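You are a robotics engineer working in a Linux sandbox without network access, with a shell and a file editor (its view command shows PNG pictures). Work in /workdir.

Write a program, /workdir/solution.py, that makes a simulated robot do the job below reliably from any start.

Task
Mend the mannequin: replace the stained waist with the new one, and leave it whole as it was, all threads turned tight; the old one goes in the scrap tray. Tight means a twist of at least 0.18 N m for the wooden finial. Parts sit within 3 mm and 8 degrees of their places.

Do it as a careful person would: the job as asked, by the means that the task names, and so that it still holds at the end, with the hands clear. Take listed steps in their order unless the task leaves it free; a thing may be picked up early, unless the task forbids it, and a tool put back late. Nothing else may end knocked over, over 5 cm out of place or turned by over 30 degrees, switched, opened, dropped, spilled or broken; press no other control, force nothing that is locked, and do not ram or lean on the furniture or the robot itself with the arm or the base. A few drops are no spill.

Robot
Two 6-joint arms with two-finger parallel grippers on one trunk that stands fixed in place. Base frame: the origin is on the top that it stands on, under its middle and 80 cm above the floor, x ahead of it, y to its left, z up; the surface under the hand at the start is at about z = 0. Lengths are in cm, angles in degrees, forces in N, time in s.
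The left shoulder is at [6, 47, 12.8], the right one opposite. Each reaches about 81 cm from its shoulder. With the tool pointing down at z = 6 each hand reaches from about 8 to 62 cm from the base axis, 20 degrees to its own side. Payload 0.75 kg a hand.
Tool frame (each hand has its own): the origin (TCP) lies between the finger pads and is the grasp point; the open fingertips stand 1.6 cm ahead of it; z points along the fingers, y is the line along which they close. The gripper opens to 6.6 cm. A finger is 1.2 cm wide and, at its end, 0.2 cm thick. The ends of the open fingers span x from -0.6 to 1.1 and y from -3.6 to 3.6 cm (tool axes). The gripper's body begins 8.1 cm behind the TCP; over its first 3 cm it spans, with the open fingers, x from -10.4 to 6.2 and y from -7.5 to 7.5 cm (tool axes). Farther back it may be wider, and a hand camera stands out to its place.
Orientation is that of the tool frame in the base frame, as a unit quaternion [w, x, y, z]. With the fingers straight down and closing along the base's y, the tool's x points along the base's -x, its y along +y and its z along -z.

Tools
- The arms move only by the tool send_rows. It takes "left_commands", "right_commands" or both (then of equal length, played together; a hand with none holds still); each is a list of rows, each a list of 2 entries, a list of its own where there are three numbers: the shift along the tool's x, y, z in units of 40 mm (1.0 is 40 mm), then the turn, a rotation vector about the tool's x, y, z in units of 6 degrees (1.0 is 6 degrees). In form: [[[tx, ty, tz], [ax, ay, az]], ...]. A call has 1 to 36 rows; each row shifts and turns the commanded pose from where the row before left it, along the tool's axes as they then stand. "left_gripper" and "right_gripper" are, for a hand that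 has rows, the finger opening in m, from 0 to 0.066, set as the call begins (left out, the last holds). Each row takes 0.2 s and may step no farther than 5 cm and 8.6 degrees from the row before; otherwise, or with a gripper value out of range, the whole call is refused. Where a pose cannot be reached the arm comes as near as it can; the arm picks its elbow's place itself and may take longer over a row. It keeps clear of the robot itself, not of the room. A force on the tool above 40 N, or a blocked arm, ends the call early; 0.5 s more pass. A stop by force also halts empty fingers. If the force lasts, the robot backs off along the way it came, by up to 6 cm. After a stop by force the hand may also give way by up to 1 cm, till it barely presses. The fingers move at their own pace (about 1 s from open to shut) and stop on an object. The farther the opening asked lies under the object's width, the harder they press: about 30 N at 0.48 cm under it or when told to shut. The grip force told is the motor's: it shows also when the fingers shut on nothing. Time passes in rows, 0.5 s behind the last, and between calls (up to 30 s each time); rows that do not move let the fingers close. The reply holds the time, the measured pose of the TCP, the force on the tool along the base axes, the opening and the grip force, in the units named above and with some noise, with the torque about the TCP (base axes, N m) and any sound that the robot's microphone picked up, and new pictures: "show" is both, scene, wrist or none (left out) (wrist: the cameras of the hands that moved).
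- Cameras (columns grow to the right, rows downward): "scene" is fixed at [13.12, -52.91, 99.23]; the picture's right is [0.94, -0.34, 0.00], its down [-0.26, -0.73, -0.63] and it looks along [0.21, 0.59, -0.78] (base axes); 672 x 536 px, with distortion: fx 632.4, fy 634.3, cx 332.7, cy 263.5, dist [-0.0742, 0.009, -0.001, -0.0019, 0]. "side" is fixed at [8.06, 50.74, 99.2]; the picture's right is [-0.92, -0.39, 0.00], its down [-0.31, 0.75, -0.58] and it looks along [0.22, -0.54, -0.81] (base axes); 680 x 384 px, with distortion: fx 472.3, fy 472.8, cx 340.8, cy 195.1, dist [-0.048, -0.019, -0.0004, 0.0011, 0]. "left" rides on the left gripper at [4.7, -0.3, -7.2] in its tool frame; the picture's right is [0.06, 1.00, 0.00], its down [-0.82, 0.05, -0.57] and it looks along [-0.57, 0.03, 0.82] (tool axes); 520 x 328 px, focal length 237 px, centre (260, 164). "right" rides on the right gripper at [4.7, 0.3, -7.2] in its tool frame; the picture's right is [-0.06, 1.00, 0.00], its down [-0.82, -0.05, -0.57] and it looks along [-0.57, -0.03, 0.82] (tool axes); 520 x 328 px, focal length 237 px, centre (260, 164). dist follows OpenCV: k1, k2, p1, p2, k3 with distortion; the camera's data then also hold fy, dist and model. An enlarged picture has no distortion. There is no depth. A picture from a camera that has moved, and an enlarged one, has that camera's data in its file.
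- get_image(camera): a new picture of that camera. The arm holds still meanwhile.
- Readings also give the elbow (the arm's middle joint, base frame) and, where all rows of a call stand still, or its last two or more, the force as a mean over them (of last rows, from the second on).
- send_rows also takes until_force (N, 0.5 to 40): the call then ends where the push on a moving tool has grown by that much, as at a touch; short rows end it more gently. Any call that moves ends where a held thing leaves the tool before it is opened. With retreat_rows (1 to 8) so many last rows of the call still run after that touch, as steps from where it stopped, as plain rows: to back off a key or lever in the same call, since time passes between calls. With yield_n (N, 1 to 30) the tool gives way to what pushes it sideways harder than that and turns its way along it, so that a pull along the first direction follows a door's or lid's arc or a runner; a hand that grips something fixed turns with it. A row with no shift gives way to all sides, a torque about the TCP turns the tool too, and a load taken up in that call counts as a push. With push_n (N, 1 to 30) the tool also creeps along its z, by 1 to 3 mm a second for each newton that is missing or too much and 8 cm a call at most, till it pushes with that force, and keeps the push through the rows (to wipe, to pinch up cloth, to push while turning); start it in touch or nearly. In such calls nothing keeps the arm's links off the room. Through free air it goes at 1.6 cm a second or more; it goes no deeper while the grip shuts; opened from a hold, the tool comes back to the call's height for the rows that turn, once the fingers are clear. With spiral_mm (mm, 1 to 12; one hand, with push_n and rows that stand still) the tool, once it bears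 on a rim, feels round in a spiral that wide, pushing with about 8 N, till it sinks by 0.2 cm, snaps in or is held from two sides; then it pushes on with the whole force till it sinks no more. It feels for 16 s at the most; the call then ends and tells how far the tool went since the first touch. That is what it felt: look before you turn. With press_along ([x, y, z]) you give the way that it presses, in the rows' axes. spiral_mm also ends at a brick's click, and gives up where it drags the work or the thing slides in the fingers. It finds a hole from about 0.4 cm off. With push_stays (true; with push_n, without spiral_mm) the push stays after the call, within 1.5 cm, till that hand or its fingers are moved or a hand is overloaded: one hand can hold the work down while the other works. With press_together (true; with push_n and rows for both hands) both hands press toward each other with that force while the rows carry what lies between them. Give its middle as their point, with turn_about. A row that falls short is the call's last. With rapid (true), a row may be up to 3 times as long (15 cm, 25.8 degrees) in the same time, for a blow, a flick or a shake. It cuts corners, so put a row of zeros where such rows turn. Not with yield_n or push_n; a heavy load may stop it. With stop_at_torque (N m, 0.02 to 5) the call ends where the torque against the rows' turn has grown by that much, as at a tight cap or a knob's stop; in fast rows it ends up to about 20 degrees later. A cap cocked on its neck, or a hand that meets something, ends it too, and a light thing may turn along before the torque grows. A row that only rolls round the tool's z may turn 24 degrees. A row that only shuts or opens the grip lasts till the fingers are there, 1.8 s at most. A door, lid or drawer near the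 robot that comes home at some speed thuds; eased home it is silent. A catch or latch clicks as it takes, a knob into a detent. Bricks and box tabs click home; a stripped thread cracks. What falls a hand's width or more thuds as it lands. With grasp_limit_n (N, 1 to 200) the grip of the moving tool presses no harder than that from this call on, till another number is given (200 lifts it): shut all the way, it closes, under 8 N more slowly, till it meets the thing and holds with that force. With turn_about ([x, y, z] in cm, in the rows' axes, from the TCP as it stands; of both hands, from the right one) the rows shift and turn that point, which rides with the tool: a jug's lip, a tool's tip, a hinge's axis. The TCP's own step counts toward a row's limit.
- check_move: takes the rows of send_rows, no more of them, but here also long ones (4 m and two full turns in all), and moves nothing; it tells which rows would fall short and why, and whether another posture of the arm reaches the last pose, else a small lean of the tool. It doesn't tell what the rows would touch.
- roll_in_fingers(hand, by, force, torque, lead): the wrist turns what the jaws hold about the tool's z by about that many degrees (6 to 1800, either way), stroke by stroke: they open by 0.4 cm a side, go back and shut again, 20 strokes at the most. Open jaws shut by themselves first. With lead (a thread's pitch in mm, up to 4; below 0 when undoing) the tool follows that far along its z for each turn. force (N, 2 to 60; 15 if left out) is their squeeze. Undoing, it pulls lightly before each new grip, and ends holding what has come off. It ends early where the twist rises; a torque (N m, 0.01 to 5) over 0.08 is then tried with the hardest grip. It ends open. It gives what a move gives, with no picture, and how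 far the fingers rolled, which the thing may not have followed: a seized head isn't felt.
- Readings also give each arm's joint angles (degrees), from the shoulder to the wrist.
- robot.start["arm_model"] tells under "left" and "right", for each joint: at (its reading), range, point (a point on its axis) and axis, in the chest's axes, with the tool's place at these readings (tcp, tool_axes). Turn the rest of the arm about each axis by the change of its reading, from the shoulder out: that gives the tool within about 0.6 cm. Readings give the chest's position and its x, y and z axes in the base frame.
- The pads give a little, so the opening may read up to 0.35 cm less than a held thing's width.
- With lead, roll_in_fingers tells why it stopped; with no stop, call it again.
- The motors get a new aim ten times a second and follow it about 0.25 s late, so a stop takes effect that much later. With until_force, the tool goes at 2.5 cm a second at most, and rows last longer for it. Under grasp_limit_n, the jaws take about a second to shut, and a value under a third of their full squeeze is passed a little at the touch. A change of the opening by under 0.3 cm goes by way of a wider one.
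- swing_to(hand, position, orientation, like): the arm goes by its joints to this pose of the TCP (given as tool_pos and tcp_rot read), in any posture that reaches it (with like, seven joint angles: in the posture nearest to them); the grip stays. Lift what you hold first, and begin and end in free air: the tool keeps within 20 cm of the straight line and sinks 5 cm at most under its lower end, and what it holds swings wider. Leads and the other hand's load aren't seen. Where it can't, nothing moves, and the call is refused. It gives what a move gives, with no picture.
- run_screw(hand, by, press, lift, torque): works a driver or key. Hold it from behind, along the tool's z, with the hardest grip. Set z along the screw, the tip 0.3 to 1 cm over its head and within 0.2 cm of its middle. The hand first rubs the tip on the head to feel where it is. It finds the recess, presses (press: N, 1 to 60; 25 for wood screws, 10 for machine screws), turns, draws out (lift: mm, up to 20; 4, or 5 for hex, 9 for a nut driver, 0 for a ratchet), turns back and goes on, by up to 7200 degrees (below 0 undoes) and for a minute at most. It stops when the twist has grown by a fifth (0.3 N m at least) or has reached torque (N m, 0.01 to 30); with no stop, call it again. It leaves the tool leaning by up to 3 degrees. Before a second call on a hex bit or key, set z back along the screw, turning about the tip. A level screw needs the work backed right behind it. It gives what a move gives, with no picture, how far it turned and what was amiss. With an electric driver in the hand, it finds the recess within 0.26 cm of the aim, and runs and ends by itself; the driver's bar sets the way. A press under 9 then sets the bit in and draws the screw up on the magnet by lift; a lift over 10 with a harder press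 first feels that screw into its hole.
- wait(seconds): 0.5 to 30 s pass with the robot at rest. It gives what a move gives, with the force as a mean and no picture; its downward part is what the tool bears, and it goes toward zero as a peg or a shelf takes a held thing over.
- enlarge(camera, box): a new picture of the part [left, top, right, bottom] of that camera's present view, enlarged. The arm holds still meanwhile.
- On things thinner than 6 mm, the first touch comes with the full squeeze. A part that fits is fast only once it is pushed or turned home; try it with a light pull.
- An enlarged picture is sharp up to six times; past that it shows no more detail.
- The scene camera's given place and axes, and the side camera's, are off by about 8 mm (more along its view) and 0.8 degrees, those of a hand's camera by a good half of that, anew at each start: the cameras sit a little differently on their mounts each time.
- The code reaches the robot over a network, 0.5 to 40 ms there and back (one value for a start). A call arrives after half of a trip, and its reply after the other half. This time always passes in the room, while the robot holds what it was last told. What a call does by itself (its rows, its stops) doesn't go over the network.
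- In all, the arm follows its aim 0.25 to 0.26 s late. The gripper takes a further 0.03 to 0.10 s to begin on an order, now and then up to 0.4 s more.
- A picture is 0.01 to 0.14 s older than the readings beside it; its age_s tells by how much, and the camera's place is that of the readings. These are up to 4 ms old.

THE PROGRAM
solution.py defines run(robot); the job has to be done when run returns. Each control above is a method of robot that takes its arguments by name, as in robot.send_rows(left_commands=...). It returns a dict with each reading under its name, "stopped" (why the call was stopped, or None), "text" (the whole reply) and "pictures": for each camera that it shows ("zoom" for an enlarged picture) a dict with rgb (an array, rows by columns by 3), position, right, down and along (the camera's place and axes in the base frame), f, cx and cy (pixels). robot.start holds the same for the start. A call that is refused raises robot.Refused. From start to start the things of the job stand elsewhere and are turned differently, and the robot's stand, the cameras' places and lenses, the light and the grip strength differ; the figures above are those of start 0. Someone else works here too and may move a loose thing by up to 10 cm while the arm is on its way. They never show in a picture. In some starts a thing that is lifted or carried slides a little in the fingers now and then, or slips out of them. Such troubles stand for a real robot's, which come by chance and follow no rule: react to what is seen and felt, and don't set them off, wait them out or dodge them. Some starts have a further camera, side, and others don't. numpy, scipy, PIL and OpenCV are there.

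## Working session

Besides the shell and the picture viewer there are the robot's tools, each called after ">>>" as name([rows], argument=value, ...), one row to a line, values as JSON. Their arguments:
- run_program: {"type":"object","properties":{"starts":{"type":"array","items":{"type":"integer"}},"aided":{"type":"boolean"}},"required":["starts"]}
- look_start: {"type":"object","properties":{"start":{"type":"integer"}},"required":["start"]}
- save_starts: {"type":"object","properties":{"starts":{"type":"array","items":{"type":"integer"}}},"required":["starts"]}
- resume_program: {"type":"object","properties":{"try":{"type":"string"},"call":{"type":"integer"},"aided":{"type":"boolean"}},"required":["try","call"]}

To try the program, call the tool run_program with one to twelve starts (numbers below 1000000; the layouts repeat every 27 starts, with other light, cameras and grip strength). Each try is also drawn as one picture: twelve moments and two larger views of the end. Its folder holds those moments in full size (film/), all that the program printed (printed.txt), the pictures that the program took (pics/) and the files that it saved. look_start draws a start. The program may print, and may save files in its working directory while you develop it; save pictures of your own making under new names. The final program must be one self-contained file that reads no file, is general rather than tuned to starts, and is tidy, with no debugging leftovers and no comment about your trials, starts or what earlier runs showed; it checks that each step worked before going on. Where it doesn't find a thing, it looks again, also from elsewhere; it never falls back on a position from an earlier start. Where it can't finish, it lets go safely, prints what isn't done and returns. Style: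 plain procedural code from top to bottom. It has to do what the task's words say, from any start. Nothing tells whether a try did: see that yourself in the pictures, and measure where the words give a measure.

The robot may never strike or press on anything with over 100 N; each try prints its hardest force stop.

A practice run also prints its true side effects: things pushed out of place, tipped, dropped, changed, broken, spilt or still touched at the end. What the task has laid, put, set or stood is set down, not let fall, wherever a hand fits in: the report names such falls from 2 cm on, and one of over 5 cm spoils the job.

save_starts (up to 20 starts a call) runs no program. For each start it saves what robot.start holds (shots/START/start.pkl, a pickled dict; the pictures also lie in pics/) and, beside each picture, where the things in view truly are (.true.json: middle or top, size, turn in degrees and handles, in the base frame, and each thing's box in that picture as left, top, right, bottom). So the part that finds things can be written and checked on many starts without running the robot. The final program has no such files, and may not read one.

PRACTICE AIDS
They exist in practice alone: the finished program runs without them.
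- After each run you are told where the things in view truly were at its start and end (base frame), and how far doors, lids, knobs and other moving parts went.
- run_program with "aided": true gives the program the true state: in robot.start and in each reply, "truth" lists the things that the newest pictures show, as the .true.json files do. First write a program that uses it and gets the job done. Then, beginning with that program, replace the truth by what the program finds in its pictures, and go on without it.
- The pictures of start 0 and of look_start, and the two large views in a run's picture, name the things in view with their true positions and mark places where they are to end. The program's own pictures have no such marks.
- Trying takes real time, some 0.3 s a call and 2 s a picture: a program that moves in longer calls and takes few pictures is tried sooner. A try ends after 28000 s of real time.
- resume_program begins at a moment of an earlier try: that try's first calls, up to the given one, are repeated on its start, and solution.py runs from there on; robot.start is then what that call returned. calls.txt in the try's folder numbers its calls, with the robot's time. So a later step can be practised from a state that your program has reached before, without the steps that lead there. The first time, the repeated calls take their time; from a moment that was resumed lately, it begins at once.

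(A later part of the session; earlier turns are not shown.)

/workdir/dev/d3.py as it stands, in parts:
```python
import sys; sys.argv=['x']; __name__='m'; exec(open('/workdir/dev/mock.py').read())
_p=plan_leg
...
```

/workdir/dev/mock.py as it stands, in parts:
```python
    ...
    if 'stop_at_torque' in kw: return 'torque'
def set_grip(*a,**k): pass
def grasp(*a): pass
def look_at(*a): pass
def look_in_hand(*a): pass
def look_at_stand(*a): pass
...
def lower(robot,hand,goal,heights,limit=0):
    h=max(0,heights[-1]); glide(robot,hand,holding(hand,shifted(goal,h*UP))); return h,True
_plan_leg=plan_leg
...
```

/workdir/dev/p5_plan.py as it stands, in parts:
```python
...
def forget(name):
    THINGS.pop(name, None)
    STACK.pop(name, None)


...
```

```bash
cd /workdir && python3 - <<'E'
s=open('dev/mock.py').read()
if '_forget' not in s:
    s=s.replace("def set_grip(*a,**k): pass","def set_grip(*a,**k): pass\n_forget=forget\ndef forget(n):\n    if n!='tray': _forget(n)").replace("    h=max(0,heights[-1]);","    if not len(heights): return .3,False\n    h=max(0,heights[-1]);").replace("return h,True","return h,h==0")
    open('dev/mock.py','w').write(s)
E
(python3 dev/mock.py 0 14 > /tmp/m1 2>&1 &  python3 dev/mock.py 14 27 > /tmp/m2 2>&1; wait); cat /tmp/m1 /tmp/m2 | cut -c1-260
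```

```text
0 2472 4s nec:l45(23,29)@48,2 sho:r45(16,29)@22,-22 bus:l45(28,30)@18,22 fin@20,7 sta:l58(25,22)@36,18 new:r12(24,13)@46,-12 new:r58(24,25) bus:l45(30,28) sho:r45(29,16) nec:l45(29,23) fin:r20(25,27)
1 2538 4s nec:l45(23,29)@20,12 sho:l45(16,29)@18,26 bus:l45(28,30)@48,2 fin@20,-23 sta:l58(3,13)@36,18 new:r12(24,24)@48,-14 new:r58(24,25) bus:l45(30,28) sho:l45(29,16) nec:l45(29,23) fin:r20(27,27)
2 2260 3s nec:l45(23,29)@48,2 sho:l45(16,29)@18,10 bus:l45(28,25)@18,28 fin@19,-15 sta:l58(25,24)@36,18 new:r58(16,25) bus:l45(25,28) sho:l45(29,16) nec:l45(29,23) fin:r20(27,27)
3 2491 4s nec:l45(23,29)@18,10 sho:r45(16,29)@48,-14 bus:l45(28,30)@18,22 fin@24,-23 sta:r58(25,9)@48,4 sta:l45(30,30)@34,17 new:r58(7,25) bus:l45(30,28) sho:r45(29,16) nec:l45(29,23) fin:r20(27,27)
4 2525 5s nec:r45(23,29)@18,-10 sho:r45(16,29)@48,-4 bus:r45(28,30)@22,-24 fin@20,24 sta:l58(14,15)@36,28 new:l32(27,22)@50,8 new:r58(14,24) bus:r45(30,28) sho:r45(29,16) nec:r45(29,23) fin:l20(27,27)
5 2480 4s nec:l45(23,29)@20,14 sho:r45(16,29)@22,-22 bus:l45(28,26)@18,28 fin@17,-8 sta:l58(25,16)@36,23 new:r32(23,27)@48,-26 new:r58(24,25) bus:l45(26,28) sho:r45(29,16) nec:l45(29,23) fin:l20(19,14)
6 2287 4s nec:r45(23,29)@48,-10 sho:l45(16,29)@18,22 bus:l45(28,30)@48,2 fin@20,7 sta:l58(25,24)@36,18 new:r58(24,25) bus:l45(30,28) sho:l45(29,16) nec:r45(29,23) fin:r20(25,27)
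7 2376 3s nec:r45(23,29)@48,-6 sho:l45(16,29)@18,24 bus:r45(28,30)@18,-26 fin@17,10 sta:l58(25,16)@36,23 new:r58(19,25) bus:r45(30,28) sho:l45(29,16) nec:r45(29,23) fin:l20(27,14)
8 2501 4s nec:l32(21,24)@46,-4 sho:l45(16,29)@18,24 bus:r45(28,30)@48,-16 fin@20,9 sta:l58(23,24)@36,18 new:r45(23,30)@18,-26 new:r58(16,25) bus:r45(30,28) sho:l45(29,16) nec:l32(24,21) fin:r20(15,27)
9 2278 3s nec:l45(23,29)@18,12 sho:r45(16,29)@48,-26 bus:l45(28,30)@48,0 fin@22,-22 sta:l58(20,24)@34,17 new:r58(24,18) bus:l45(30,28) sho:r45(29,16) nec:l45(29,23) fin:r20(27,27)
10 2430 4s nec:l45(23,29)@18,16 sho:r45(16,29)@18,-10 bus:r45(28,30)@48,-6 fin@48,8 sta:l58(25,15)@36,28 new:r32(27,27)@24,-26 new:r58(22,25) bus:r45(30,28) sho:r45(29,16) nec:l45(29,23) fin:l20(20,27)
11 2483 4s nec:r45(23,29)@22,-14 sho:r45(16,29)@48,-12 bus:r45(28,30)@18,-26 fin@19,22 sta:r58(25,24)@38,-6 sta:l32(8,21)@36,23 new:r58(10,25) bus:r45(30,28) sho:r45(29,16) nec:r45(29,23) fin:l20(27,27)
12 2313 3s nec:l45(23,29)@18,14 sho:l32(16,27)@18,28 bus:r45(28,30)@48,-8 fin@46,4 sta:l58(25,17)@36,23 new:r58(6,25) bus:r45(30,28) sho:l45(19,16) nec:l45(29,23) fin:l20(25,17)
13 2339 4s nec:r45(23,29)@36,0 sho:r45(16,29)@22,-12 bus:l45(28,30)@48,8 fin@18,26 sta:l58(21,15)@36,28 new:r58(15,8) bus:l45(30,28) sho:r45(29,16) nec:r45(29,23) fin:l20(26,27)
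14 2387 3s nec:l45(23,29)@48,2 sho:r45(16,29)@18,-26 bus:l45(28,30)@18,8 fin@47,-10 sta:l58(25,24)@35,17 new:r32(13,22)@48,-24 new:r58(24,25) bus:l45(30,28) sho:r45(29,16) nec:l45(29,23) fin:r20(27,27)
15 2303 3s nec:l45(23,29)@18,14 sho:l45(16,26)@18,28 bus:r45(28,30)@48,0 fin@22,-19 sta:l58(21,24)@36,18 new:r58(24,13) bus:r45(30,28) sho:l45(26,16) nec:l45(29,23) fin:r20(27,27)
16 2298 4s nec:r45(23,27)@46,-8 sho:l45(16,29)@18,22 bus:l45(28,26)@44,2 fin@18,7 sta:l58(25,24)@36,18 new:r58(14,25) bus:l45(26,28) sho:l45(29,16) nec:r45(27,23) fin:r20(22,27)
17 2302 4s nec:r45(23,29)@48,-10 sho:r45(16,29)@22,-22 bus:l45(28,30)@18,22 fin@20,7 sta:l58(25,24)@36,17 new:r58(27,25) bus:l45(30,28) sho:r45(29,16) nec:r45(29,23) fin:r20(25,26)
18 2714 5s nec:r45(23,29)@22,-12 sho:l45(16,29)@18,24 bus:r45(28,30)@18,-26 fin@38,3 sta:r58(25,10)@44,10 sta:l32(27,27)@36,23 new:r12(24,24)@48,-18 new:r58(24,25) bus:r45(30,28) sho:l45(29,16) nec:r45(29,23) fin:l20(19,27)
19 2503 4s nec:l45(23,29)@18,10 sho:l45(16,29)@18,24 bus:l45(28,30)@38,0 fin@21,-24 sta:l58(25,24)@36,18 new:l45(20,20)@50,32 new:l58(24,25) bus:l45(30,28) sho:l45(29,16) nec:l45(29,23) fin:r20(27,27)
20 2478 4s nec:r45(23,29)@48,-10 sho:l45(16,29)@18,22 bus:l45(28,30)@48,2 fin@20,7 sta:l58(25,24)@36,18 new:r12(24,18)@18,-26 new:r58(16,25) bus:l45(30,28) sho:l45(29,16) nec:r45(29,23) fin:r20(25,27)
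21 2455 4s nec:r45(23,29)@48,-10 sho:r45(16,29)@48,-26 bus:l45(28,30)@18,22 fin@20,7 sta:l58(25,22)@36,18 new:r12(24,24)@18,-14 new:r58(24,25) bus:l45(30,28) sho:r45(29,16) nec:r45(29,23) fin:r20(25,27)
22 2313 3s nec:l45(23,29)@18,12 sho:l32(16,27)@18,26 bus:r45(28,30)@48,-16 fin@20,-20 sta:l58(18,24)@36,18 new:l58(14,18) bus:r45(30,28) sho:l45(21,16) nec:l45(29,23) fin:r20(27,27)
23 2342 3s nec:r45(23,29)@48,-6 sho:l45(16,29)@18,24 bus:l45(28,29)@48,6 fin@17,10 sta:l58(25,16)@36,23 new:r58(24,25) bus:l45(29,28) sho:l45(29,16) nec:r45(29,23) fin:l20(27,14)
24 2320 4s nec:l45(23,29)@48,2 sho:r45(16,29)@48,-14 bus:l45(28,30)@18,22 fin@20,7 sta:l58(25,22)@36,18 new:r58(12,25) bus:l45(30,28) sho:r45(29,16) nec:l45(29,23) fin:r20(25,27)
25 2396 4s nec:r45(23,28)@40,8 sho:r45(16,29)@18,-12 bus:r45(28,30)@24,-26 fin@18,24 sta:l58(22,15)@36,28 new:r58(21,14) bus:r45(30,28) sho:r45(29,16) nec:r45(28,23) fin:l20(26,27)
26 2347 3s nec:r45(23,29)@22,-14 sho:r45(16,29)@48,-4 bus:r45(28,30)@48,-24 fin@20,19 sta:l58(24,15)@36,28 new:l58(9,24) bus:r45(30,28) sho:r45(29,16) nec:r45(29,23) fin:l20(27,27)
```

>>> run_program(starts=[108,109,107,112,113,114,115,116,117,118,119,120], aided=true)

```text
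start 108: the program ran to its end; ended at 1281 s after 676 calls; force stops 0; side effects: none; picture: runs/018_start108/film.png
truly, at the start (base frame, cm): mannequin stand middle [32.0, -4.0, 13.0], turned -90.0 degrees; hip section middle [32.0, -4.0, 7.8], turned -90.0 degrees; waist middle [48.0, -23.3, 2.0], turned 91.0 degrees; bust section middle [31.8, -4.0, 17.3], turned -90.0 degrees; shoulder section middle [32.0, -4.0, 21.2], turned -90.0 degrees; neck section middle [32.0, -4.0, 23.7], turned -90.0 degrees; wooden finial middle [32.0, -4.0, 26.5], turned -90.0 degrees; stained waist middle [32.0, -4.0, 12.8], turned -90.0 degrees; scrap tray top [36.0, 18.0, 0.4], turned -90.0 degrees; yellow tailor chalk middle [37.6, -56.2, 0.4], turned -70.0 degrees; green tape measure middle [25.6, -61.0, 0.2], its own corners [[21.7, -54.7, 0.0], [27.1, -51.8, 0.0], [25.3, -52.3, 0.0], [19.9, -55.3, 0.0]], 97% lying open; curved ruler middle [47.7, 42.6, 0.1], turned -97.0 degrees; pattern weight middle [38.0, -68.0, 2.0], turned -90.0 degrees; spare part board middle [36.0, -25.0, 0.7], turned -90.0 degrees; scrap tray middle [36.0, 18.0, 1.5], turned -90.0 degrees; pattern weight middle [40.0, -76.5, 2.0], turned -90.0 degrees
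truly, at the end (base frame, cm): mannequin stand middle [32.0, -4.0, 13.0], turned -90.0 degrees; hip section middle [32.0, -4.0, 7.8], turned -90.0 degrees; waist middle [32.1, -4.0, 12.8], turned -90.0 degrees; bust section middle [31.8, -4.0, 17.3], turned -90.0 degrees; shoulder section middle [32.1, -4.0, 21.2], turned -90.0 degrees; neck section middle [32.1, -4.0, 23.7], turned -90.0 degrees; wooden finial middle [32.0, -4.0, 26.5], turned 80.0 degrees; stained waist middle [36.3, 18.4, 2.4], turned 30.0 degrees; scrap tray top [36.1, 17.9, 0.4], turned -90.0 degrees; yellow tailor chalk middle [37.6, -56.2, 0.4], turned -70.0 degrees; curved ruler middle [47.7, 42.6, 0.1], turned -97.0 degrees; pattern weight middle [38.0, -68.0, 2.0], turned -90.0 degrees; pattern weight middle [51.0, -75.0, 2.0], turned -90.0 degrees; pattern weight middle [40.0, -76.5, 2.0], turned -90.0 degrees; green tape measure middle [25.6, -61.0, 0.2], its own corners [[21.7, -54.7, 0.0], [27.1, -51.8, 0.0], [25.3, -52.3, 0.0], [19.9, -55.3, 0.0]], 97% lying open; spare part board middle [36.0, -25.0, 0.7], turned -90.0 degrees
The mannequin is mended.
0 | setbacks:

start 109: the program ran to its end; ended at 1352 s after 674 calls; force stops 0; side effects: none; picture: runs/018_start109/film.png
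truly, at the start (base frame, cm): mannequin stand middle [20.9, -5.8, 13.0], turned -63.0 degrees; hip section middle [20.9, -5.8, 7.8], turned -63.0 degrees; waist middle [39.3, -7.9, 2.0], turned -3.0 degrees; bust section middle [20.7, -5.9, 17.3], turned -63.0 degrees; shoulder section middle [20.9, -5.8, 21.2], turned -63.0 degrees; neck section middle [20.9, -5.8, 23.7], turned -63.0 degrees; wooden finial middle [20.9, -5.8, 26.5], turned -63.0 degrees; stained waist middle [20.9, -5.8, 12.8], turned -63.0 degrees; scrap tray top [36.0, 18.0, 0.4], turned -90.0 degrees; yellow tailor chalk middle [37.6, -56.2, 0.4], turned -70.0 degrees; green tape measure middle [25.6, -61.0, 0.2], its own corners [[21.7, -54.7, 0.0], [27.1, -51.8, 0.0], [25.3, -52.3, 0.0], [19.9, -55.3, 0.0]], 97% lying open; curved ruler middle [47.7, 42.6, 0.1], turned -97.0 degrees; pattern weight middle [38.0, -68.0, 2.0], turned -90.0 degrees; spare part board middle [36.0, -25.0, 0.7], turned -90.0 degrees; scrap tray middle [36.0, 18.0, 1.5], turned -90.0 degrees; pattern weight middle [40.0, -76.5, 2.0], turned -90.0 degrees
truly, at the end (base frame, cm): mannequin stand middle [21.0, -5.8, 13.0], turned -63.0 degrees; hip section middle [20.9, -5.8, 7.8], turned -64.0 degrees; waist middle [21.0, -5.7, 12.8], turned -64.0 degrees; bust section middle [20.8, -5.9, 17.3], turned -63.0 degrees; shoulder section middle [20.9, -5.8, 21.2], turned -64.0 degrees; neck section middle [20.9, -5.8, 23.7], turned -65.0 degrees; wooden finial middle [21.0, -5.8, 26.5], turned 114.0 degrees; stained waist middle [36.7, 18.0, 2.4], turned -90.0 degrees; scrap tray top [36.0, 18.0, 0.4], turned -90.0 degrees; yellow tailor chalk middle [37.6, -56.2, 0.4], turned -70.0 degrees; pattern weight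 middle [38.0, -68.0, 2.0], turned -90.0 degrees; curved ruler middle [47.7, 42.6, 0.1], turned -97.0 degrees; pattern weight middle [51.0, -75.0, 2.0], turned -90.0 degrees; pattern weight middle [40.0, -76.5, 2.0], turned -90.0 degrees; green tape measure middle [25.6, -61.0, 0.2], its own corners [[21.7, -54.7, 0.0], [27.1, -51.8, 0.0], [25.3, -52.3, 0.0], [19.9, -55.3, 0.0]], 97% lying open; spare part board middle [36.0, -25.0, 0.7], turned -90.0 degrees
The mannequin is mended.
0 | setbacks:

start 107: the program ran to its end; ended at 1578 s after 809 calls; force stops 0; side effects: none; picture: runs/018_start107/film.png
truly, at the start (base frame, cm): mannequin stand middle [23.9, 3.7, 13.0], turned -92.0 degrees; hip section middle [23.9, 3.7, 7.8], turned -92.0 degrees; waist middle [38.8, 8.6, 2.0], turned -68.0 degrees; bust section middle [23.6, 3.7, 17.3], turned -92.0 degrees; shoulder section middle [23.9, 3.7, 21.2], turned -92.0 degrees; neck section middle [23.9, 3.7, 23.7], turned -92.0 degrees; wooden finial middle [23.9, 3.7, 26.5], turned -92.0 degrees; stained waist middle [23.9, 3.7, 12.8], turned -92.0 degrees; scrap tray top [36.0, 28.0, 0.4], turned -90.0 degrees; green tape measure middle [25.6, -51.0, 0.2], its own corners [[21.7, -44.7, 0.0], [27.1, -41.8, 0.0], [25.3, -42.3, 0.0], [19.9, -45.3, 0.0]], 97% lying open; yellow tailor chalk middle [37.6, -46.2, 0.4], turned -70.0 degrees; pattern weight middle [38.0, -58.0, 2.0], turned -90.0 degrees; curved ruler middle [47.7, 52.6, 0.1], turned -97.0 degrees; scrap tray middle [36.0, 28.0, 1.5], turned -90.0 degrees; pattern weight middle [40.0, -66.5, 2.0], turned -90.0 degrees; pattern weight middle [51.0, -65.0, 2.0], turned -90.0 degrees
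truly, at the end (base frame, cm): mannequin stand middle [23.9, 3.7, 13.0], turned -93.0 degrees; hip section middle [23.9, 3.7, 7.8], turned -93.0 degrees; waist middle [23.9, 3.7, 12.8], turned -97.0 degrees; bust section middle [23.6, 3.7, 17.3], turned -96.0 degrees; shoulder section middle [23.9, 3.8, 21.2], turned -94.0 degrees; neck section middle [23.9, 3.7, 23.7], turned -92.0 degrees; wooden finial middle [23.9, 3.7, 26.5], turned -25.0 degrees; stained waist middle [36.2, 28.0, 2.4], turned 29.0 degrees; scrap tray top [36.1, 28.0, 0.4], turned -90.0 degrees; curved ruler middle [47.7, 52.6, 0.1], turned -97.0 degrees; pattern weight middle [51.0, -65.0, 2.0], turned -90.0 degrees; pattern weight middle [38.0, -58.0, 2.0], turned -90.0 degrees; pattern weight middle [40.0, -66.5, 2.0], turned -90.0 degrees; yellow tailor chalk middle [37.6, -46.2, 0.4], turned -70.0 degrees; green tape measure middle [25.5, -51.1, 0.2], its own corners [[21.7, -44.7, 0.0], [27.1, -41.8, 0.0], [25.3, -42.3, 0.0], [19.9, -45.3, 0.0]], 97% lying open; scrap tray middle [36.1, 28.0, 1.5], turned -90.0 degrees
The mannequin is mended.
3 | setbacks: | the arm was stopped: stopped in row 7 (right hand): the held thing left the tool; the commanded pose is now the measured one | the arm was stopped: stopped in row 8 (right hand): the held thing left the tool; the commanded pose is now the measured one | the finial does not meet its seat

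start 112: the program ran to its end; ended at 1323 s after 665 calls; force stops 0; side effects: none; picture: runs/018_start112/film.png
truly, at the start (base frame, cm): mannequin stand middle [21.6, 6.8, 13.0], turned -82.0 degrees; hip section middle [21.6, 6.8, 7.8], turned -82.0 degrees; waist middle [39.9, 12.0, 2.0], turned 174.0 degrees; bust section middle [21.3, 6.8, 17.3], turned -82.0 degrees; shoulder section middle [21.6, 6.8, 21.2], turned -82.0 degrees; neck section middle [21.6, 6.8, 23.7], turned -82.0 degrees; wooden finial middle [21.6, 6.8, 26.5], turned -82.0 degrees; stained waist middle [21.6, 6.8, 12.8], turned -82.0 degrees; scrap tray top [36.0, 28.0, 0.4], turned -90.0 degrees; green tape measure middle [25.6, -51.0, 0.2], its own corners [[21.7, -44.7, 0.0], [27.1, -41.8, 0.0], [25.3, -42.3, 0.0], [19.9, -45.3, 0.0]], 97% lying open; yellow tailor chalk middle [37.6, -46.2, 0.4], turned -70.0 degrees; pattern weight middle [38.0, -58.0, 2.0], turned -90.0 degrees; pattern weight middle [40.0, -66.5, 2.0], turned -90.0 degrees; scrap tray middle [36.0, 28.0, 1.5], turned -90.0 degrees; pattern weight middle [51.0, -65.0, 2.0], turned -90.0 degrees
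truly, at the end (base frame, cm): mannequin stand middle [21.6, 6.9, 13.0], turned -82.0 degrees; hip section middle [21.6, 6.9, 7.8], turned -85.0 degrees; waist middle [21.6, 6.9, 12.8], turned -86.0 degrees; bust section middle [21.3, 6.9, 17.3], turned -82.0 degrees; shoulder section middle [21.6, 6.9, 21.2], turned -82.0 degrees; neck section middle [21.6, 6.9, 23.7], turned -83.0 degrees; wooden finial middle [21.6, 6.9, 26.5], turned -153.0 degrees; stained waist middle [36.5, 28.3, 2.4], turned 29.0 degrees; scrap tray top [36.1, 28.0, 0.4], turned -90.0 degrees; pattern weight middle [51.0, -65.0, 2.0], turned -90.0 degrees; curved ruler middle [47.7, 52.6, 0.1], turned -97.0 degrees; pattern weight middle [40.0, -66.5, 2.0], turned -90.0 degrees; pattern weight middle [38.0, -58.0, 2.0], turned -90.0 degrees; yellow tailor chalk middle [37.6, -46.2, 0.4], turned -70.0 degrees; green tape measure middle [25.6, -51.0, 0.2], its own corners [[21.7, -44.7, 0.0], [27.1, -41.8, 0.0], [25.3, -42.3, 0.0], [19.9, -45.3, 0.0]], 97% lying open; scrap tray middle [36.1, 28.0, 1.5], turned -90.0 degrees
The mannequin is mended.
0 | setbacks:

start 113: the program ran to its end; ended at 1525 s after 782 calls; force stops 0; side effects: none; picture: runs/018_start113/film.png
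truly, at the start (base frame, cm): mannequin stand middle [32.0, 1.0, 13.0], turned -90.0 degrees; hip section middle [32.0, 1.0, 7.8], turned -90.0 degrees; waist middle [48.8, -14.9, 2.0], turned 21.0 degrees; bust section middle [31.8, 1.0, 17.3], turned -90.0 degrees; shoulder section middle [32.0, 1.0, 21.2], turned -90.0 degrees; neck section middle [32.0, 1.0, 23.7], turned -90.0 degrees; wooden finial middle [32.0, 1.0, 26.5], turned -90.0 degrees; stained waist middle [32.0, 1.0, 12.8], turned -90.0 degrees; scrap tray top [36.0, 23.0, 0.4], turned -90.0 degrees; yellow tailor chalk middle [37.6, -51.2, 0.4], turned -70.0 degrees; green tape measure middle [25.6, -56.0, 0.2], its own corners [[21.7, -49.7, 0.0], [27.1, -46.8, 0.0], [25.3, -47.3, 0.0], [19.9, -50.3, 0.0]], 97% lying open; curved ruler middle [47.7, 47.6, 0.1], turned -97.0 degrees; pattern weight middle [38.0, -63.0, 2.0], turned -90.0 degrees; scrap tray middle [36.0, 23.0, 1.5], turned -90.0 degrees; pattern weight middle [40.0, -71.5, 2.0], turned -90.0 degrees; spare part board middle [36.0, -20.0, 0.7], turned -90.0 degrees
truly, at the end (base frame, cm): mannequin stand middle [31.9, 1.1, 13.0], turned -90.0 degrees; hip section middle [31.9, 1.1, 7.8], turned -88.0 degrees; waist middle [31.9, 1.1, 12.8], turned -92.0 degrees; bust section middle [32.2, 1.1, 17.3], turned 87.0 degrees; shoulder section middle [31.9, 1.1, 21.2], turned -89.0 degrees; neck section middle [31.9, 1.1, 23.7], turned -91.0 degrees; wooden finial middle [31.9, 1.1, 26.5], turned -42.0 degrees; stained waist middle [35.3, 23.1, 2.4], turned 2.0 degrees; scrap tray top [36.0, 23.0, 0.4], turned -90.0 degrees; curved ruler middle [47.7, 47.6, 0.1], turned -97.0 degrees; pattern weight middle [51.0, -70.0, 2.0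], turned -90.0 degrees; pattern weight middle [38.0, -63.0, 2.0], turned -90.0 degrees; yellow tailor chalk middle [37.6, -51.2, 0.4], turned -70.0 degrees; pattern weight middle [40.0, -71.5, 2.0], turned -90.0 degrees; green tape measure middle [25.6, -56.0, 0.2], its own corners [[21.7, -49.7, 0.0], [27.1, -46.8, 0.0], [25.3, -47.3, 0.0], [19.9, -50.3, 0.0]], 97% lying open; scrap tray middle [36.0, 23.0, 1.5], turned -90.0 degrees
The mannequin is mended.
1 | setbacks: | the bust is not where it was

start 114: the program ran to its end; ended at 1400 s after 705 calls; force stops 0; side effects: none; picture: runs/018_start114/film.png
truly, at the start (base frame, cm): mannequin stand middle [32.0, -4.0, 13.0], turned -90.0 degrees; hip section middle [32.0, -4.0, 7.8], turned -90.0 degrees; waist middle [21.6, -17.3, 2.0], turned 165.0 degrees; bust section middle [31.8, -4.0, 17.3], turned -90.0 degrees; shoulder section middle [32.0, -4.0, 21.2], turned -90.0 degrees; neck section middle [32.0, -4.0, 23.7], turned -90.0 degrees; wooden finial middle [32.0, -4.0, 26.5], turned -90.0 degrees; stained waist middle [32.0, -4.0, 12.8], turned -90.0 degrees; scrap tray top [36.0, 18.0, 0.4], turned -90.0 degrees; yellow tailor chalk middle [37.6, -56.2, 0.4], turned -70.0 degrees; green tape measure middle [25.6, -61.0, 0.2], its own corners [[21.7, -54.7, 0.0], [27.1, -51.8, 0.0], [25.3, -52.3, 0.0], [19.9, -55.3, 0.0]], 97% lying open; curved ruler middle [47.7, 42.6, 0.1], turned -97.0 degrees; pattern weight middle [38.0, -68.0, 2.0], turned -90.0 degrees; spare part board middle [36.0, -25.0, 0.7], turned -90.0 degrees; scrap tray middle [36.0, 18.0, 1.5], turned -90.0 degrees; pattern weight middle [40.0, -76.5, 2.0], turned -90.0 degrees
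truly, at the end (base frame, cm): mannequin stand middle [32.0, -4.0, 13.0], turned -90.0 degrees; hip section middle [32.0, -4.0, 7.8], turned -90.0 degrees; waist middle [32.0, -4.0, 12.8], turned -90.0 degrees; bust section middle [31.8, -4.0, 17.3], turned -90.0 degrees; shoulder section middle [32.0, -4.0, 21.2], turned -90.0 degrees; neck section middle [32.0, -4.0, 23.7], turned -90.0 degrees; wooden finial middle [32.0, -4.0, 26.5], turned -137.0 degrees; stained waist middle [36.0, 18.0, 2.4], turned 1.0 degrees; scrap tray top [36.0, 18.0, 0.4], turned -90.0 degrees; yellow tailor chalk middle [37.6, -56.2, 0.4], turned -70.0 degrees; pattern weight middle [38.0, -68.0, 2.0], turned -90.0 degrees; curved ruler middle [47.7, 42.6, 0.1], turned -97.0 degrees; pattern weight middle [51.0, -75.0, 2.0], turned -90.0 degrees; pattern weight middle [40.0, -76.5, 2.0], turned -90.0 degrees; green tape measure middle [25.6, -61.0, 0.2], its own corners [[21.7, -54.7, 0.0], [27.1, -51.8, 0.0], [25.3, -52.3, 0.0], [19.9, -55.3, 0.0]], 97% lying open; spare part board middle [36.0, -25.0, 0.7], turned -90.0 degrees
The mannequin is mended.
1 | setbacks: | the finial does not meet its seat

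start 115: the program ran to its end; ended at 989 s after 551 calls; force stops 8, the hardest at 40 N; side effects: none; picture: runs/018_start115/film.png
truly, at the start (base frame, cm): mannequin stand middle [32.0, 1.0, 13.0], turned -90.0 degrees; hip section middle [32.0, 1.0, 7.8], turned -90.0 degrees; waist middle [23.4, -12.1, 2.0], turned -10.0 degrees; bust section middle [31.8, 1.0, 17.3], turned -90.0 degrees; shoulder section middle [32.0, 1.0, 21.2], turned -90.0 degrees; neck section middle [32.0, 1.0, 23.7], turned -90.0 degrees; wooden finial middle [32.0, 1.0, 26.5], turned -90.0 degrees; stained waist middle [32.0, 1.0, 12.8], turned -90.0 degrees; scrap tray top [36.0, 23.0, 0.4], turned -90.0 degrees; yellow tailor chalk middle [37.6, -51.2, 0.4], turned -70.0 degrees; green tape measure middle [25.6, -56.0, 0.2], its own corners [[21.7, -49.7, 0.0], [27.1, -46.8, 0.0], [25.3, -47.3, 0.0], [19.9, -50.3, 0.0]], 97% lying open; curved ruler middle [47.7, 47.6, 0.1], turned -97.0 degrees; pattern weight middle [38.0, -63.0, 2.0], turned -90.0 degrees; scrap tray middle [36.0, 23.0, 1.5], turned -90.0 degrees; pattern weight middle [40.0, -71.5, 2.0], turned -90.0 degrees; spare part board middle [36.7, -19.1, 0.7], turned -91.0 degrees
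truly, at the end (base frame, cm): mannequin stand middle [31.0, 0.6, 13.0], turned -94.0 degrees; hip section middle [31.0, 0.5, 7.8], turned -94.0 degrees; waist middle [31.1, 0.5, 12.8], turned -94.0 degrees; bust section middle [30.8, 0.5, 17.3], turned -94.0 degrees; shoulder section middle [31.0, 0.5, 21.2], turned -93.0 degrees; neck section middle [31.0, 0.5, 23.7], turned -94.0 degrees; wooden finial middle [31.0, 0.6, 27.1], turned -36.0 degrees; stained waist middle [36.4, 23.2, 2.4], turned 0.0 degrees; scrap tray top [36.0, 23.0, 0.4], turned -90.0 degrees; pattern weight middle [38.0, -63.0, 2.0], turned -90.0 degrees; yellow tailor chalk middle [37.6, -51.2, 0.4], turned -70.0 degrees; curved ruler middle [47.7, 47.6, 0.1], turned -97.0 degrees; pattern weight middle [51.0, -70.0, 2.0], turned -90.0 degrees; pattern weight middle [40.0, -71.5, 2.0], turned -90.0 degrees; green tape measure middle [25.6, -56.0, 0.2], its own corners [[21.7, -49.7, 0.0], [27.1, -46.8, 0.0], [25.3, -47.3, 0.0], [19.9, -50.3, 0.0]], 97% lying open; scrap tray middle [36.0, 23.0, 1.5], turned -90.0 degrees
Stopped, as the arm was stopped: stopped in row 4 (left hand): the force on the tool passed its limit at 40 N (the readings are from after the stop); the commanded pose is now the measured one. Not done: put on the finial, check on the stained waist
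9 | setbacks: | the finial does not meet its seat | the arm was stopped: stopped in row 4 (left hand): the force on the tool passed its limit at 40 N (the readings are from after the stop); the commanded pose is now the measured one | the arm was stopped: stopped in row 3 (left hand): the force on the tool passed its limit at 40 N (the readings are from after the stop); the commanded pose is now the measured one | the arm was stopped: stopped in row 5 (left hand): the force on the tool passed its limit at 40 N (the readings are from after the stop); the commanded pose is now the measured one | the arm was stopped: out of reach

start 116: the program ran to its end; ended at 1297 s after 685 calls; force stops 0; side effects: none; picture: runs/018_start116/film.png
truly, at the start (base frame, cm): mannequin stand middle [28.2, -4.5, 13.0], turned -87.0 degrees; hip section middle [28.2, -4.5, 7.8], turned -87.0 degrees; waist middle [25.9, -21.4, 2.0], turned 102.0 degrees; bust section middle [27.9, -4.5, 17.3], turned -87.0 degrees; shoulder section middle [28.2, -4.5, 21.2], turned -87.0 degrees; neck section middle [28.2, -4.5, 23.7], turned -87.0 degrees; wooden finial middle [28.2, -4.5, 26.5], turned -87.0 degrees; stained waist middle [28.2, -4.5, 12.8], turned -87.0 degrees; scrap tray top [36.0, 18.0, 0.4], turned -90.0 degrees; yellow tailor chalk middle [37.6, -56.2, 0.4], turned -70.0 degrees; curved ruler middle [47.7, 42.6, 0.1], turned -97.0 degrees; green tape measure middle [25.6, -61.0, 0.2], its own corners [[21.7, -54.7, 0.0], [27.1, -51.8, 0.0], [25.3, -52.3, 0.0], [19.9, -55.3, 0.0]], 97% lying open; pattern weight middle [38.0, -68.0, 2.0], turned -90.0 degrees; spare part board middle [36.0, -25.0, 0.7], turned -90.0 degrees; scrap tray middle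 [36.0, 18.0, 1.5], turned -90.0 degrees; pattern weight middle [40.0, -76.5, 2.0], turned -90.0 degrees
truly, at the end (base frame, cm): mannequin stand middle [28.2, -4.4, 13.0], turned -87.0 degrees; hip section middle [28.2, -4.4, 7.8], turned -85.0 degrees; waist middle [28.2, -4.5, 12.8], turned -83.0 degrees; bust section middle [28.0, -4.5, 17.3], turned -87.0 degrees; shoulder section middle [28.2, -4.4, 21.2], turned -87.0 degrees; neck section middle [28.2, -4.5, 23.7], turned -88.0 degrees; wooden finial middle [28.2, -4.4, 26.5], turned 103.0 degrees; stained waist middle [36.1, 18.4, 2.4], turned 1.0 degrees; scrap tray top [36.0, 18.0, 0.4], turned -90.0 degrees; yellow tailor chalk middle [37.6, -56.2, 0.4], turned -70.0 degrees; curved ruler middle [47.7, 42.6, 0.1], turned -97.0 degrees; pattern weight middle [38.0, -68.0, 2.0], turned -90.0 degrees; pattern weight middle [51.0, -75.0, 2.0], turned -90.0 degrees; pattern weight middle [40.0, -76.5, 2.0], turned -90.0 degrees; green tape measure middle [25.6, -61.0, 0.2], its own corners [[21.7, -54.7, 0.0], [27.1, -51.8, 0.0], [25.3, -52.3, 0.0], [19.9, -55.3, 0.0]], 97% lying open; spare part board middle [36.0, -25.0, 0.7], turned -90.0 degrees
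The mannequin is mended.
0 | setbacks:

start 117: the program ran to its end; ended at 1398 s after 705 calls; force stops 2, the hardest at 40 N; side effects: none; picture: runs/018_start117/film.png
truly, at the start (base frame, cm): mannequin stand middle [22.2, -4.6, 13.0], turned -95.0 degrees; hip section middle [22.2, -4.6, 7.8], turned -95.0 degrees; waist middle [37.1, -12.0, 2.0], turned -84.0 degrees; bust section middle [22.0, -4.6, 17.3], turned -95.0 degrees; shoulder section middle [22.2, -4.6, 21.2], turned -95.0 degrees; neck section middle [22.2, -4.6, 23.7], turned -95.0 degrees; wooden finial middle [22.2, -4.6, 26.5], turned -95.0 degrees; stained waist middle [22.2, -4.6, 12.8], turned -95.0 degrees; scrap tray top [34.9, 17.4, 0.4], turned -90.0 degrees; yellow tailor chalk middle [37.6, -56.2, 0.4], turned -70.0 degrees; green tape measure middle [25.6, -61.0, 0.2], its own corners [[21.7, -54.7, 0.0], [27.1, -51.8, 0.0], [25.3, -52.3, 0.0], [19.9, -55.3, 0.0]], 97% lying open; curved ruler middle [47.7, 42.6, 0.1], turned -97.0 degrees; pattern weight middle [38.0, -68.0, 2.0], turned -90.0 degrees; spare part board middle [35.5, -24.8, 0.7], turned -83.0 degrees; scrap tray middle [34.9, 17.4, 1.5], turned -90.0 degrees; pattern weight middle [40.0, -76.5, 2.0], turned -90.0 degrees
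truly, at the end (base frame, cm): mannequin stand middle [22.2, -4.5, 13.0], turned -95.0 degrees; hip section middle [22.2, -4.5, 7.8], turned -95.0 degrees; waist middle [22.2, -4.5, 12.8], turned -95.0 degrees; bust section middle [22.0, -4.5, 17.3], turned -96.0 degrees; shoulder section middle [22.2, -4.5, 21.2], turned -95.0 degrees; neck section middle [22.2, -4.5, 23.7], turned -95.0 degrees; wooden finial middle [22.2, -4.5, 26.5], turned 85.0 degrees; stained waist middle [35.0, 17.7, 2.4], turned 0.0 degrees; scrap tray top [35.0, 17.4, 0.4], turned -90.0 degrees; yellow tailor chalk middle [37.6, -56.2, 0.4], turned -70.0 degrees; pattern weight middle [38.0, -68.0, 2.0], turned -90.0 degrees; curved ruler middle [47.7, 42.6, 0.1], turned -97.0 degrees; pattern weight middle [51.0, -75.0, 2.0], turned -90.0 degrees; pattern weight middle [40.0, -76.5, 2.0], turned -90.0 degrees; green tape measure middle [25.6, -61.0, 0.2], its own corners [[21.7, -54.7, 0.0], [27.1, -51.8, 0.0], [25.3, -52.3, 0.0], [19.9, -55.3, 0.0]], 97% lying open; spare part board middle [35.5, -24.8, 0.7], turned -83.0 degrees
The mannequin is mended.
2 | setbacks: | the mannequin is not where it was | the finial does not meet its seat

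start 118: the program ran to its end; ended at 1410 s after 705 calls; force stops 0; side effects: none; picture: runs/018_start118/film.png
truly, at the start (base frame, cm): mannequin stand middle [31.4, 5.6, 13.0], turned -87.0 degrees; hip section middle [31.4, 5.6, 7.8], turned -87.0 degrees; waist middle [34.8, -17.3, 2.9], turned 79.0 degrees; bust section middle [31.2, 5.5, 17.3], turned -87.0 degrees; shoulder section middle [31.4, 5.6, 21.2], turned -87.0 degrees; neck section middle [31.4, 5.6, 23.7], turned -87.0 degrees; wooden finial middle [31.4, 5.6, 26.5], turned -87.0 degrees; stained waist middle [31.4, 5.6, 12.8], turned -87.0 degrees; scrap tray top [36.0, 28.0, 0.4], turned -90.0 degrees; green tape measure middle [25.6, -51.0, 0.2], its own corners [[21.7, -44.7, 0.0], [27.1, -41.8, 0.0], [25.3, -42.3, 0.0], [19.9, -45.3, 0.0]], 97% lying open; yellow tailor chalk middle [37.6, -46.2, 0.4], turned -70.0 degrees; pattern weight middle [38.0, -58.0, 2.0], turned -90.0 degrees; curved ruler middle [47.7, 52.6, 0.1], turned -97.0 degrees; scrap tray middle [36.0, 28.0, 1.5], turned -90.0 degrees; pattern weight middle [40.0, -66.5, 2.0], turned -90.0 degrees; pattern weight middle [51.0, -65.0, 2.0], turned -90.0 degrees
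truly, at the end (base frame, cm): mannequin stand middle [31.4, 5.5, 13.0], turned -87.0 degrees; hip section middle [31.4, 5.6, 7.8], turned -87.0 degrees; waist middle [31.4, 5.6, 12.8], turned -87.0 degrees; bust section middle [31.2, 5.6, 17.3], turned -88.0 degrees; shoulder section middle [31.4, 5.5, 21.2], turned -88.0 degrees; neck section middle [31.4, 5.6, 23.7], turned -88.0 degrees; wooden finial middle [31.4, 5.5, 26.5], turned -70.0 degrees; stained waist middle [36.2, 28.2, 2.4], turned 30.0 degrees; scrap tray top [36.0, 28.0, 0.4], turned -90.0 degrees; curved ruler middle [47.7, 52.6, 0.1], turned -97.0 degrees; pattern weight middle [38.0, -58.0, 2.0], turned -90.0 degrees; pattern weight middle [51.0, -65.0, 2.0], turned -90.0 degrees; pattern weight middle [40.0, -66.5, 2.0], turned -90.0 degrees; yellow tailor chalk middle [37.6, -46.2, 0.4], turned -70.0 degrees; green tape measure middle [25.6, -51.0, 0.2], its own corners [[21.7, -44.7, 0.0], [27.1, -41.8, 0.0], [25.3, -42.3, 0.0], [19.9, -45.3, 0.0]], 97% lying open; scrap tray middle [36.0, 28.0, 1.5], turned -90.0 degrees
The mannequin is mended.
1 | setbacks: | the finial is not where it was

start 119: the program ran to its end; ended at 1341 s after 672 calls; force stops 0; side effects: none; picture: runs/018_start119/film.png
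truly, at the start (base frame, cm): mannequin stand middle [22.0, 4.3, 13.0], turned -63.0 degrees; hip section middle [22.0, 4.3, 7.8], turned -63.0 degrees; waist middle [41.0, 3.6, 2.0], turned -61.0 degrees; bust section middle [21.8, 4.2, 17.3], turned -63.0 degrees; shoulder section middle [22.0, 4.3, 21.2], turned -63.0 degrees; neck section middle [22.0, 4.3, 23.7], turned -63.0 degrees; wooden finial middle [22.0, 4.3, 26.5], turned -63.0 degrees; stained waist middle [22.0, 4.3, 12.8], turned -63.0 degrees; scrap tray top [36.0, 23.0, 0.4], turned -90.0 degrees; yellow tailor chalk middle [37.6, -51.2, 0.4], turned -70.0 degrees; green tape measure middle [25.6, -56.0, 0.2], its own corners [[21.7, -49.7, 0.0], [27.1, -46.8, 0.0], [25.3, -47.3, 0.0], [19.9, -50.3, 0.0]], 97% lying open; pattern weight middle [38.0, -63.0, 2.0], turned -90.0 degrees; scrap tray middle [36.0, 23.0, 1.5], turned -90.0 degrees; pattern weight middle [40.0, -71.5, 2.0], turned -90.0 degrees; spare part board middle [35.2, -19.6, 0.7], turned -88.0 degrees; pattern weight middle [51.0, -70.0, 2.0], turned -90.0 degrees
truly, at the end (base frame, cm): mannequin stand middle [22.0, 4.3, 13.0], turned -64.0 degrees; hip section middle [22.1, 4.3, 7.8], turned -64.0 degrees; waist middle [22.1, 4.3, 12.8], turned -64.0 degrees; bust section middle [21.8, 4.2, 17.3], turned -64.0 degrees; shoulder section middle [22.0, 4.3, 21.2], turned -64.0 degrees; neck section middle [22.1, 4.3, 23.7], turned -64.0 degrees; wooden finial middle [22.0, 4.3, 26.5], turned 164.0 degrees; stained waist middle [36.6, 23.0, 2.4], turned 90.0 degrees; scrap tray top [36.0, 23.0, 0.4], turned -90.0 degrees; curved ruler middle [47.7, 47.6, 0.1], turned -97.0 degrees; pattern weight middle [38.0, -63.0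, 2.0], turned -90.0 degrees; yellow tailor chalk middle [37.6, -51.2, 0.4], turned -70.0 degrees; pattern weight middle [51.0, -70.0, 2.0], turned -90.0 degrees; pattern weight middle [40.0, -71.5, 2.0], turned -90.0 degrees; green tape measure middle [25.6, -56.0, 0.2], its own corners [[21.7, -49.7, 0.0], [27.1, -46.8, 0.0], [25.3, -47.3, 0.0], [19.9, -50.3, 0.0]], 97% lying open; scrap tray middle [36.0, 23.0, 1.5], turned -90.0 degrees
The mannequin is mended.
0 | setbacks:

start 120: the program ran to its end; ended at 1256 s after 656 calls; force stops 0; side effects: none; picture: runs/018_start120/film.png
truly, at the start (base frame, cm): mannequin stand middle [29.7, 0.3, 13.0], turned -90.0 degrees; hip section middle [29.7, 0.3, 7.8], turned -90.0 degrees; waist middle [21.9, -20.7, 2.0], turned -78.0 degrees; bust section middle [29.4, 0.3, 17.3], turned -90.0 degrees; shoulder section middle [29.7, 0.3, 21.2], turned -90.0 degrees; neck section middle [29.7, 0.3, 23.7], turned -90.0 degrees; wooden finial middle [29.7, 0.3, 26.5], turned -90.0 degrees; stained waist middle [29.7, 0.3, 12.8], turned -90.0 degrees; scrap tray top [36.0, 23.0, 0.4], turned -90.0 degrees; yellow tailor chalk middle [37.6, -51.2, 0.4], turned -70.0 degrees; green tape measure middle [25.6, -56.0, 0.2], its own corners [[21.7, -49.7, 0.0], [27.1, -46.8, 0.0], [25.3, -47.3, 0.0], [19.9, -50.3, 0.0]], 97% lying open; curved ruler middle [47.7, 47.6, 0.1], turned -97.0 degrees; pattern weight middle [38.0, -63.0, 2.0], turned -90.0 degrees; scrap tray middle [36.0, 23.0, 1.5], turned -90.0 degrees; pattern weight middle [40.0, -71.5, 2.0], turned -90.0 degrees; spare part board middle [37.2, -18.8, 0.7], turned -88.0 degrees
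truly, at the end (base frame, cm): mannequin stand middle [29.6, 0.3, 13.0], turned -91.0 degrees; hip section middle [29.5, 0.3, 7.8], turned -90.0 degrees; waist middle [29.6, 0.3, 12.8], turned -88.0 degrees; bust section middle [29.3, 0.3, 17.3], turned -88.0 degrees; shoulder section middle [29.6, 0.2, 21.2], turned -92.0 degrees; neck section middle [29.6, 0.3, 23.7], turned -92.0 degrees; wooden finial middle [29.6, 0.3, 26.5], turned 36.0 degrees; stained waist middle [36.1, 23.2, 2.4], turned 0.0 degrees; scrap tray top [36.1, 22.9, 0.4], turned -90.0 degrees; curved ruler middle [47.7, 47.6, 0.1], turned -97.0 degrees; yellow tailor chalk middle [37.6, -51.2, 0.4], turned -70.0 degrees; pattern weight middle [38.0, -63.0, 2.0], turned -90.0 degrees; pattern weight middle [51.0, -70.0, 2.0], turned -90.0 degrees; pattern weight middle [40.0, -71.5, 2.0], turned -90.0 degrees; green tape measure middle [25.6, -56.0, 0.2], its own corners [[21.7, -49.7, 0.0], [27.1, -46.8, 0.0], [25.3, -47.3, 0.0], [19.9, -50.3, 0.0]], 97% lying open; scrap tray middle [36.1, 22.9, 1.5], turned -90.0 degrees
The mannequin is mended.
0 | setbacks:
```

```bash
cd /workdir/runs; for k in 107 113 114 115 117 118; do echo "== $k"; grep -E "SETBACK|MOVED|STOPPED|>>" 018_start$k/log.txt | grep -v "torque grew" | sed 's/the commanded pose is now the measured one//; s/(the readings are from after the stop)//' | cut -c1-210 ; done
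```

```text
== 107
[377 t718]    STOPPED stopped in row 7 (right hand): the held thing left the tool;  []
[377 t718] SETBACK the arm was stopped: stopped in row 7 (right hand): the held thing left the tool;  ['put_on', 'move', 'take_up', 'lift', 'glide', 'glide', 'expect_free']
[463 t860]    STOPPED stopped in row 8 (right hand): the held thing left the tool;  []
[463 t860] SETBACK the arm was stopped: stopped in row 8 (right hand): the held thing left the tool;  ['put_on', 'move', 'take_up', 'lift', 'glide', 'glide', 'expect_free']
[606 t1096] SETBACK the finial does not meet its seat ['put_on', 'move', 'put_on_post']
== 113
[421 t805]    MOVED bust since 420 [49.2, 6.7, 2.5] -88.0 -> [46.4, 12.1, 2.5] -85.0 tilt 0
[422 t805] SETBACK the bust is not where it was ['put_on', 'move', 'approach', 'look_at']
== 114
[519 t945] SETBACK the finial does not meet its seat ['put_on', 'move', 'put_on_post']
== 115
[524 t930] SETBACK the finial does not meet its seat ['put_on', 'move', 'put_on_post']
[528 t939]    STOPPED stopped in row 4 (left hand): the force on the tool passed its limit at 40 N ;  []
[528 t939] SETBACK the arm was stopped: stopped in row 4 (left hand): the force on the tool passed its limit at 40 N ;  ['free_hands', 'put_aside', 'rest', 'travel', 'expect_free']
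[531 t945]    MOVED stand since 530 [32.0, 0.9, 13.2] -92.0 -> [33.1, 1.5, 13.1] -91.0 tilt 0
[531 t945]    MOVED hip since 530 [31.9, 1.0, 8.0] -92.0 -> [33.1, 1.5, 7.9] -91.0 tilt 1
[531 t945]    MOVED new waist since 530 [32.0, 1.0, 13.0] -92.0 -> [33.1, 1.5, 12.9] -91.0 tilt 1
[531 t945]    MOVED bust since 530 [31.9, 0.9, 17.5] -92.0 -> [32.8, 1.6, 17.4] -92.0 tilt 1
[531 t945]    MOVED shoulder since 530 [32.2, 0.9, 21.4] -92.0 -> [33.1, 1.6, 21.3] -91.0 tilt 1
[531 t945]    MOVED neck since 530 [32.2, 0.7, 23.9] -92.0 -> [33.0, 1.6, 23.8] -91.0 tilt 1
[531 t945]    STOPPED stopped in row 4 (left hand): the force on the tool passed its limit at 40 N ;  []
[531 t945] SETBACK the arm was stopped: stopped in row 4 (left hand): the force on the tool passed its limit at 40 N ;  ['free_hands', 'put_aside', 'lift', 'glide', 'glide', 'expect_free']
[533 t950]    STOPPED stopped in row 3 (left hand): the force on the tool passed its limit at 40 N ;  []
[533 t950] SETBACK the arm was stopped: stopped in row 3 (left hand): the force on the tool passed its limit at 40 N ;  ['free_hands', 'put_aside', 'lift', 'glide', 'glide', 'expect_free']
[535 t955]    STOPPED stopped in row 5 (left hand): the force on the tool passed its limit at 40 N ;  []
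[535 t955] SETBACK the arm was stopped: stopped in row 5 (left hand): the force on the tool passed its limit at 40 N ;  ['free_hands', 'put_aside', 'lift', 'glide', 'glide', 'expect_free']
[538 t961]    MOVED stand since 537 [33.1, 1.3, 13.1] -92.0 -> [31.6, 0.8, 13.1] -93.0 tilt 0
[538 t961]    MOVED hip since 537 [33.1, 1.4, 7.9] -92.0 -> [31.7, 0.7, 7.8] -93.0 tilt 0
[538 t961]    MOVED new waist since 537 [33.1, 1.4, 12.9] -92.0 -> [31.7, 0.7, 12.8] -93.0 tilt 0
[538 t961]    MOVED bust since 537 [32.9, 1.3, 17.4] -92.0 -> [31.4, 0.8, 17.3] -93.0 tilt 0
[538 t961]    MOVED shoulder since 537 [33.1, 1.3, 21.3] -91.0 -> [31.7, 0.7, 21.2] -92.0 tilt 0
[538 t961]    MOVED neck since 537 [33.1, 1.3, 23.8] -92.0 -> [31.7, 0.7, 23.7] -93.0 tilt 0
[538 t961]    STOPPED stopped in row 4 (left hand): the force on the tool passed its limit at 40 N ;  []
[538 t961] SETBACK the arm was stopped: stopped in row 4 (left hand): the force on the tool passed its limit at 40 N ;  ['free_hands', 'put_aside', 'lift', 'glide', 'glide', 'expect_free']
[540 t966]    STOPPED stopped in row 3 (left hand): the force on the tool passed its limit at 40 N ;  []
[540 t966] SETBACK the arm was stopped: stopped in row 3 (left hand): the force on the tool passed its limit at 40 N ;  ['let_go', 'free_hands', 'put_aside', 'lift', 'glide', 'glide', 'expect_free']
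[542 t970]    STOPPED stopped in row 5 (left hand): the force on the tool passed its limit at 40 N ;  []
[542 t970] SETBACK the arm was stopped: stopped in row 5 (left hand): the force on the tool passed its limit at 40 N ;  ['let_go', 'free_hands', 'put_aside', 'lift', 'glide', 'glide', 'expect_free']
[545 t974]    STOPPED stopped in row 1 (left hand): the force on the tool passed its limit at 40 N ;  []
[547 t978] SETBACK the arm was stopped: out of reach ['let_go', 'release', 'draw_back', 'glide', 'glide', 'expect_free']
== 117
[21 t41] SETBACK the mannequin is not where it was ['survey', 'find_stand', 'acquaint', 'look_at_stand']
[154 t367]    STOPPED stopped in row 1 (right hand): the force on the tool passed its limit at 40 N ;  []
[516 t931] SETBACK the finial does not meet its seat ['put_on', 'move', 'put_on_post']
[536 t966]    STOPPED stopped in row 1 (right hand): the force on the tool passed its limit at 40 N ;  []
== 118
[532 t961]    MOVED finial since 531 [48.5, 5.7, 1.7] 38.0 -> [43.0, -2.0, 1.7] 34.0 tilt 0
[533 t961] SETBACK the finial is not where it was ['put_on', 'move', 'approach', 'look_at']
```

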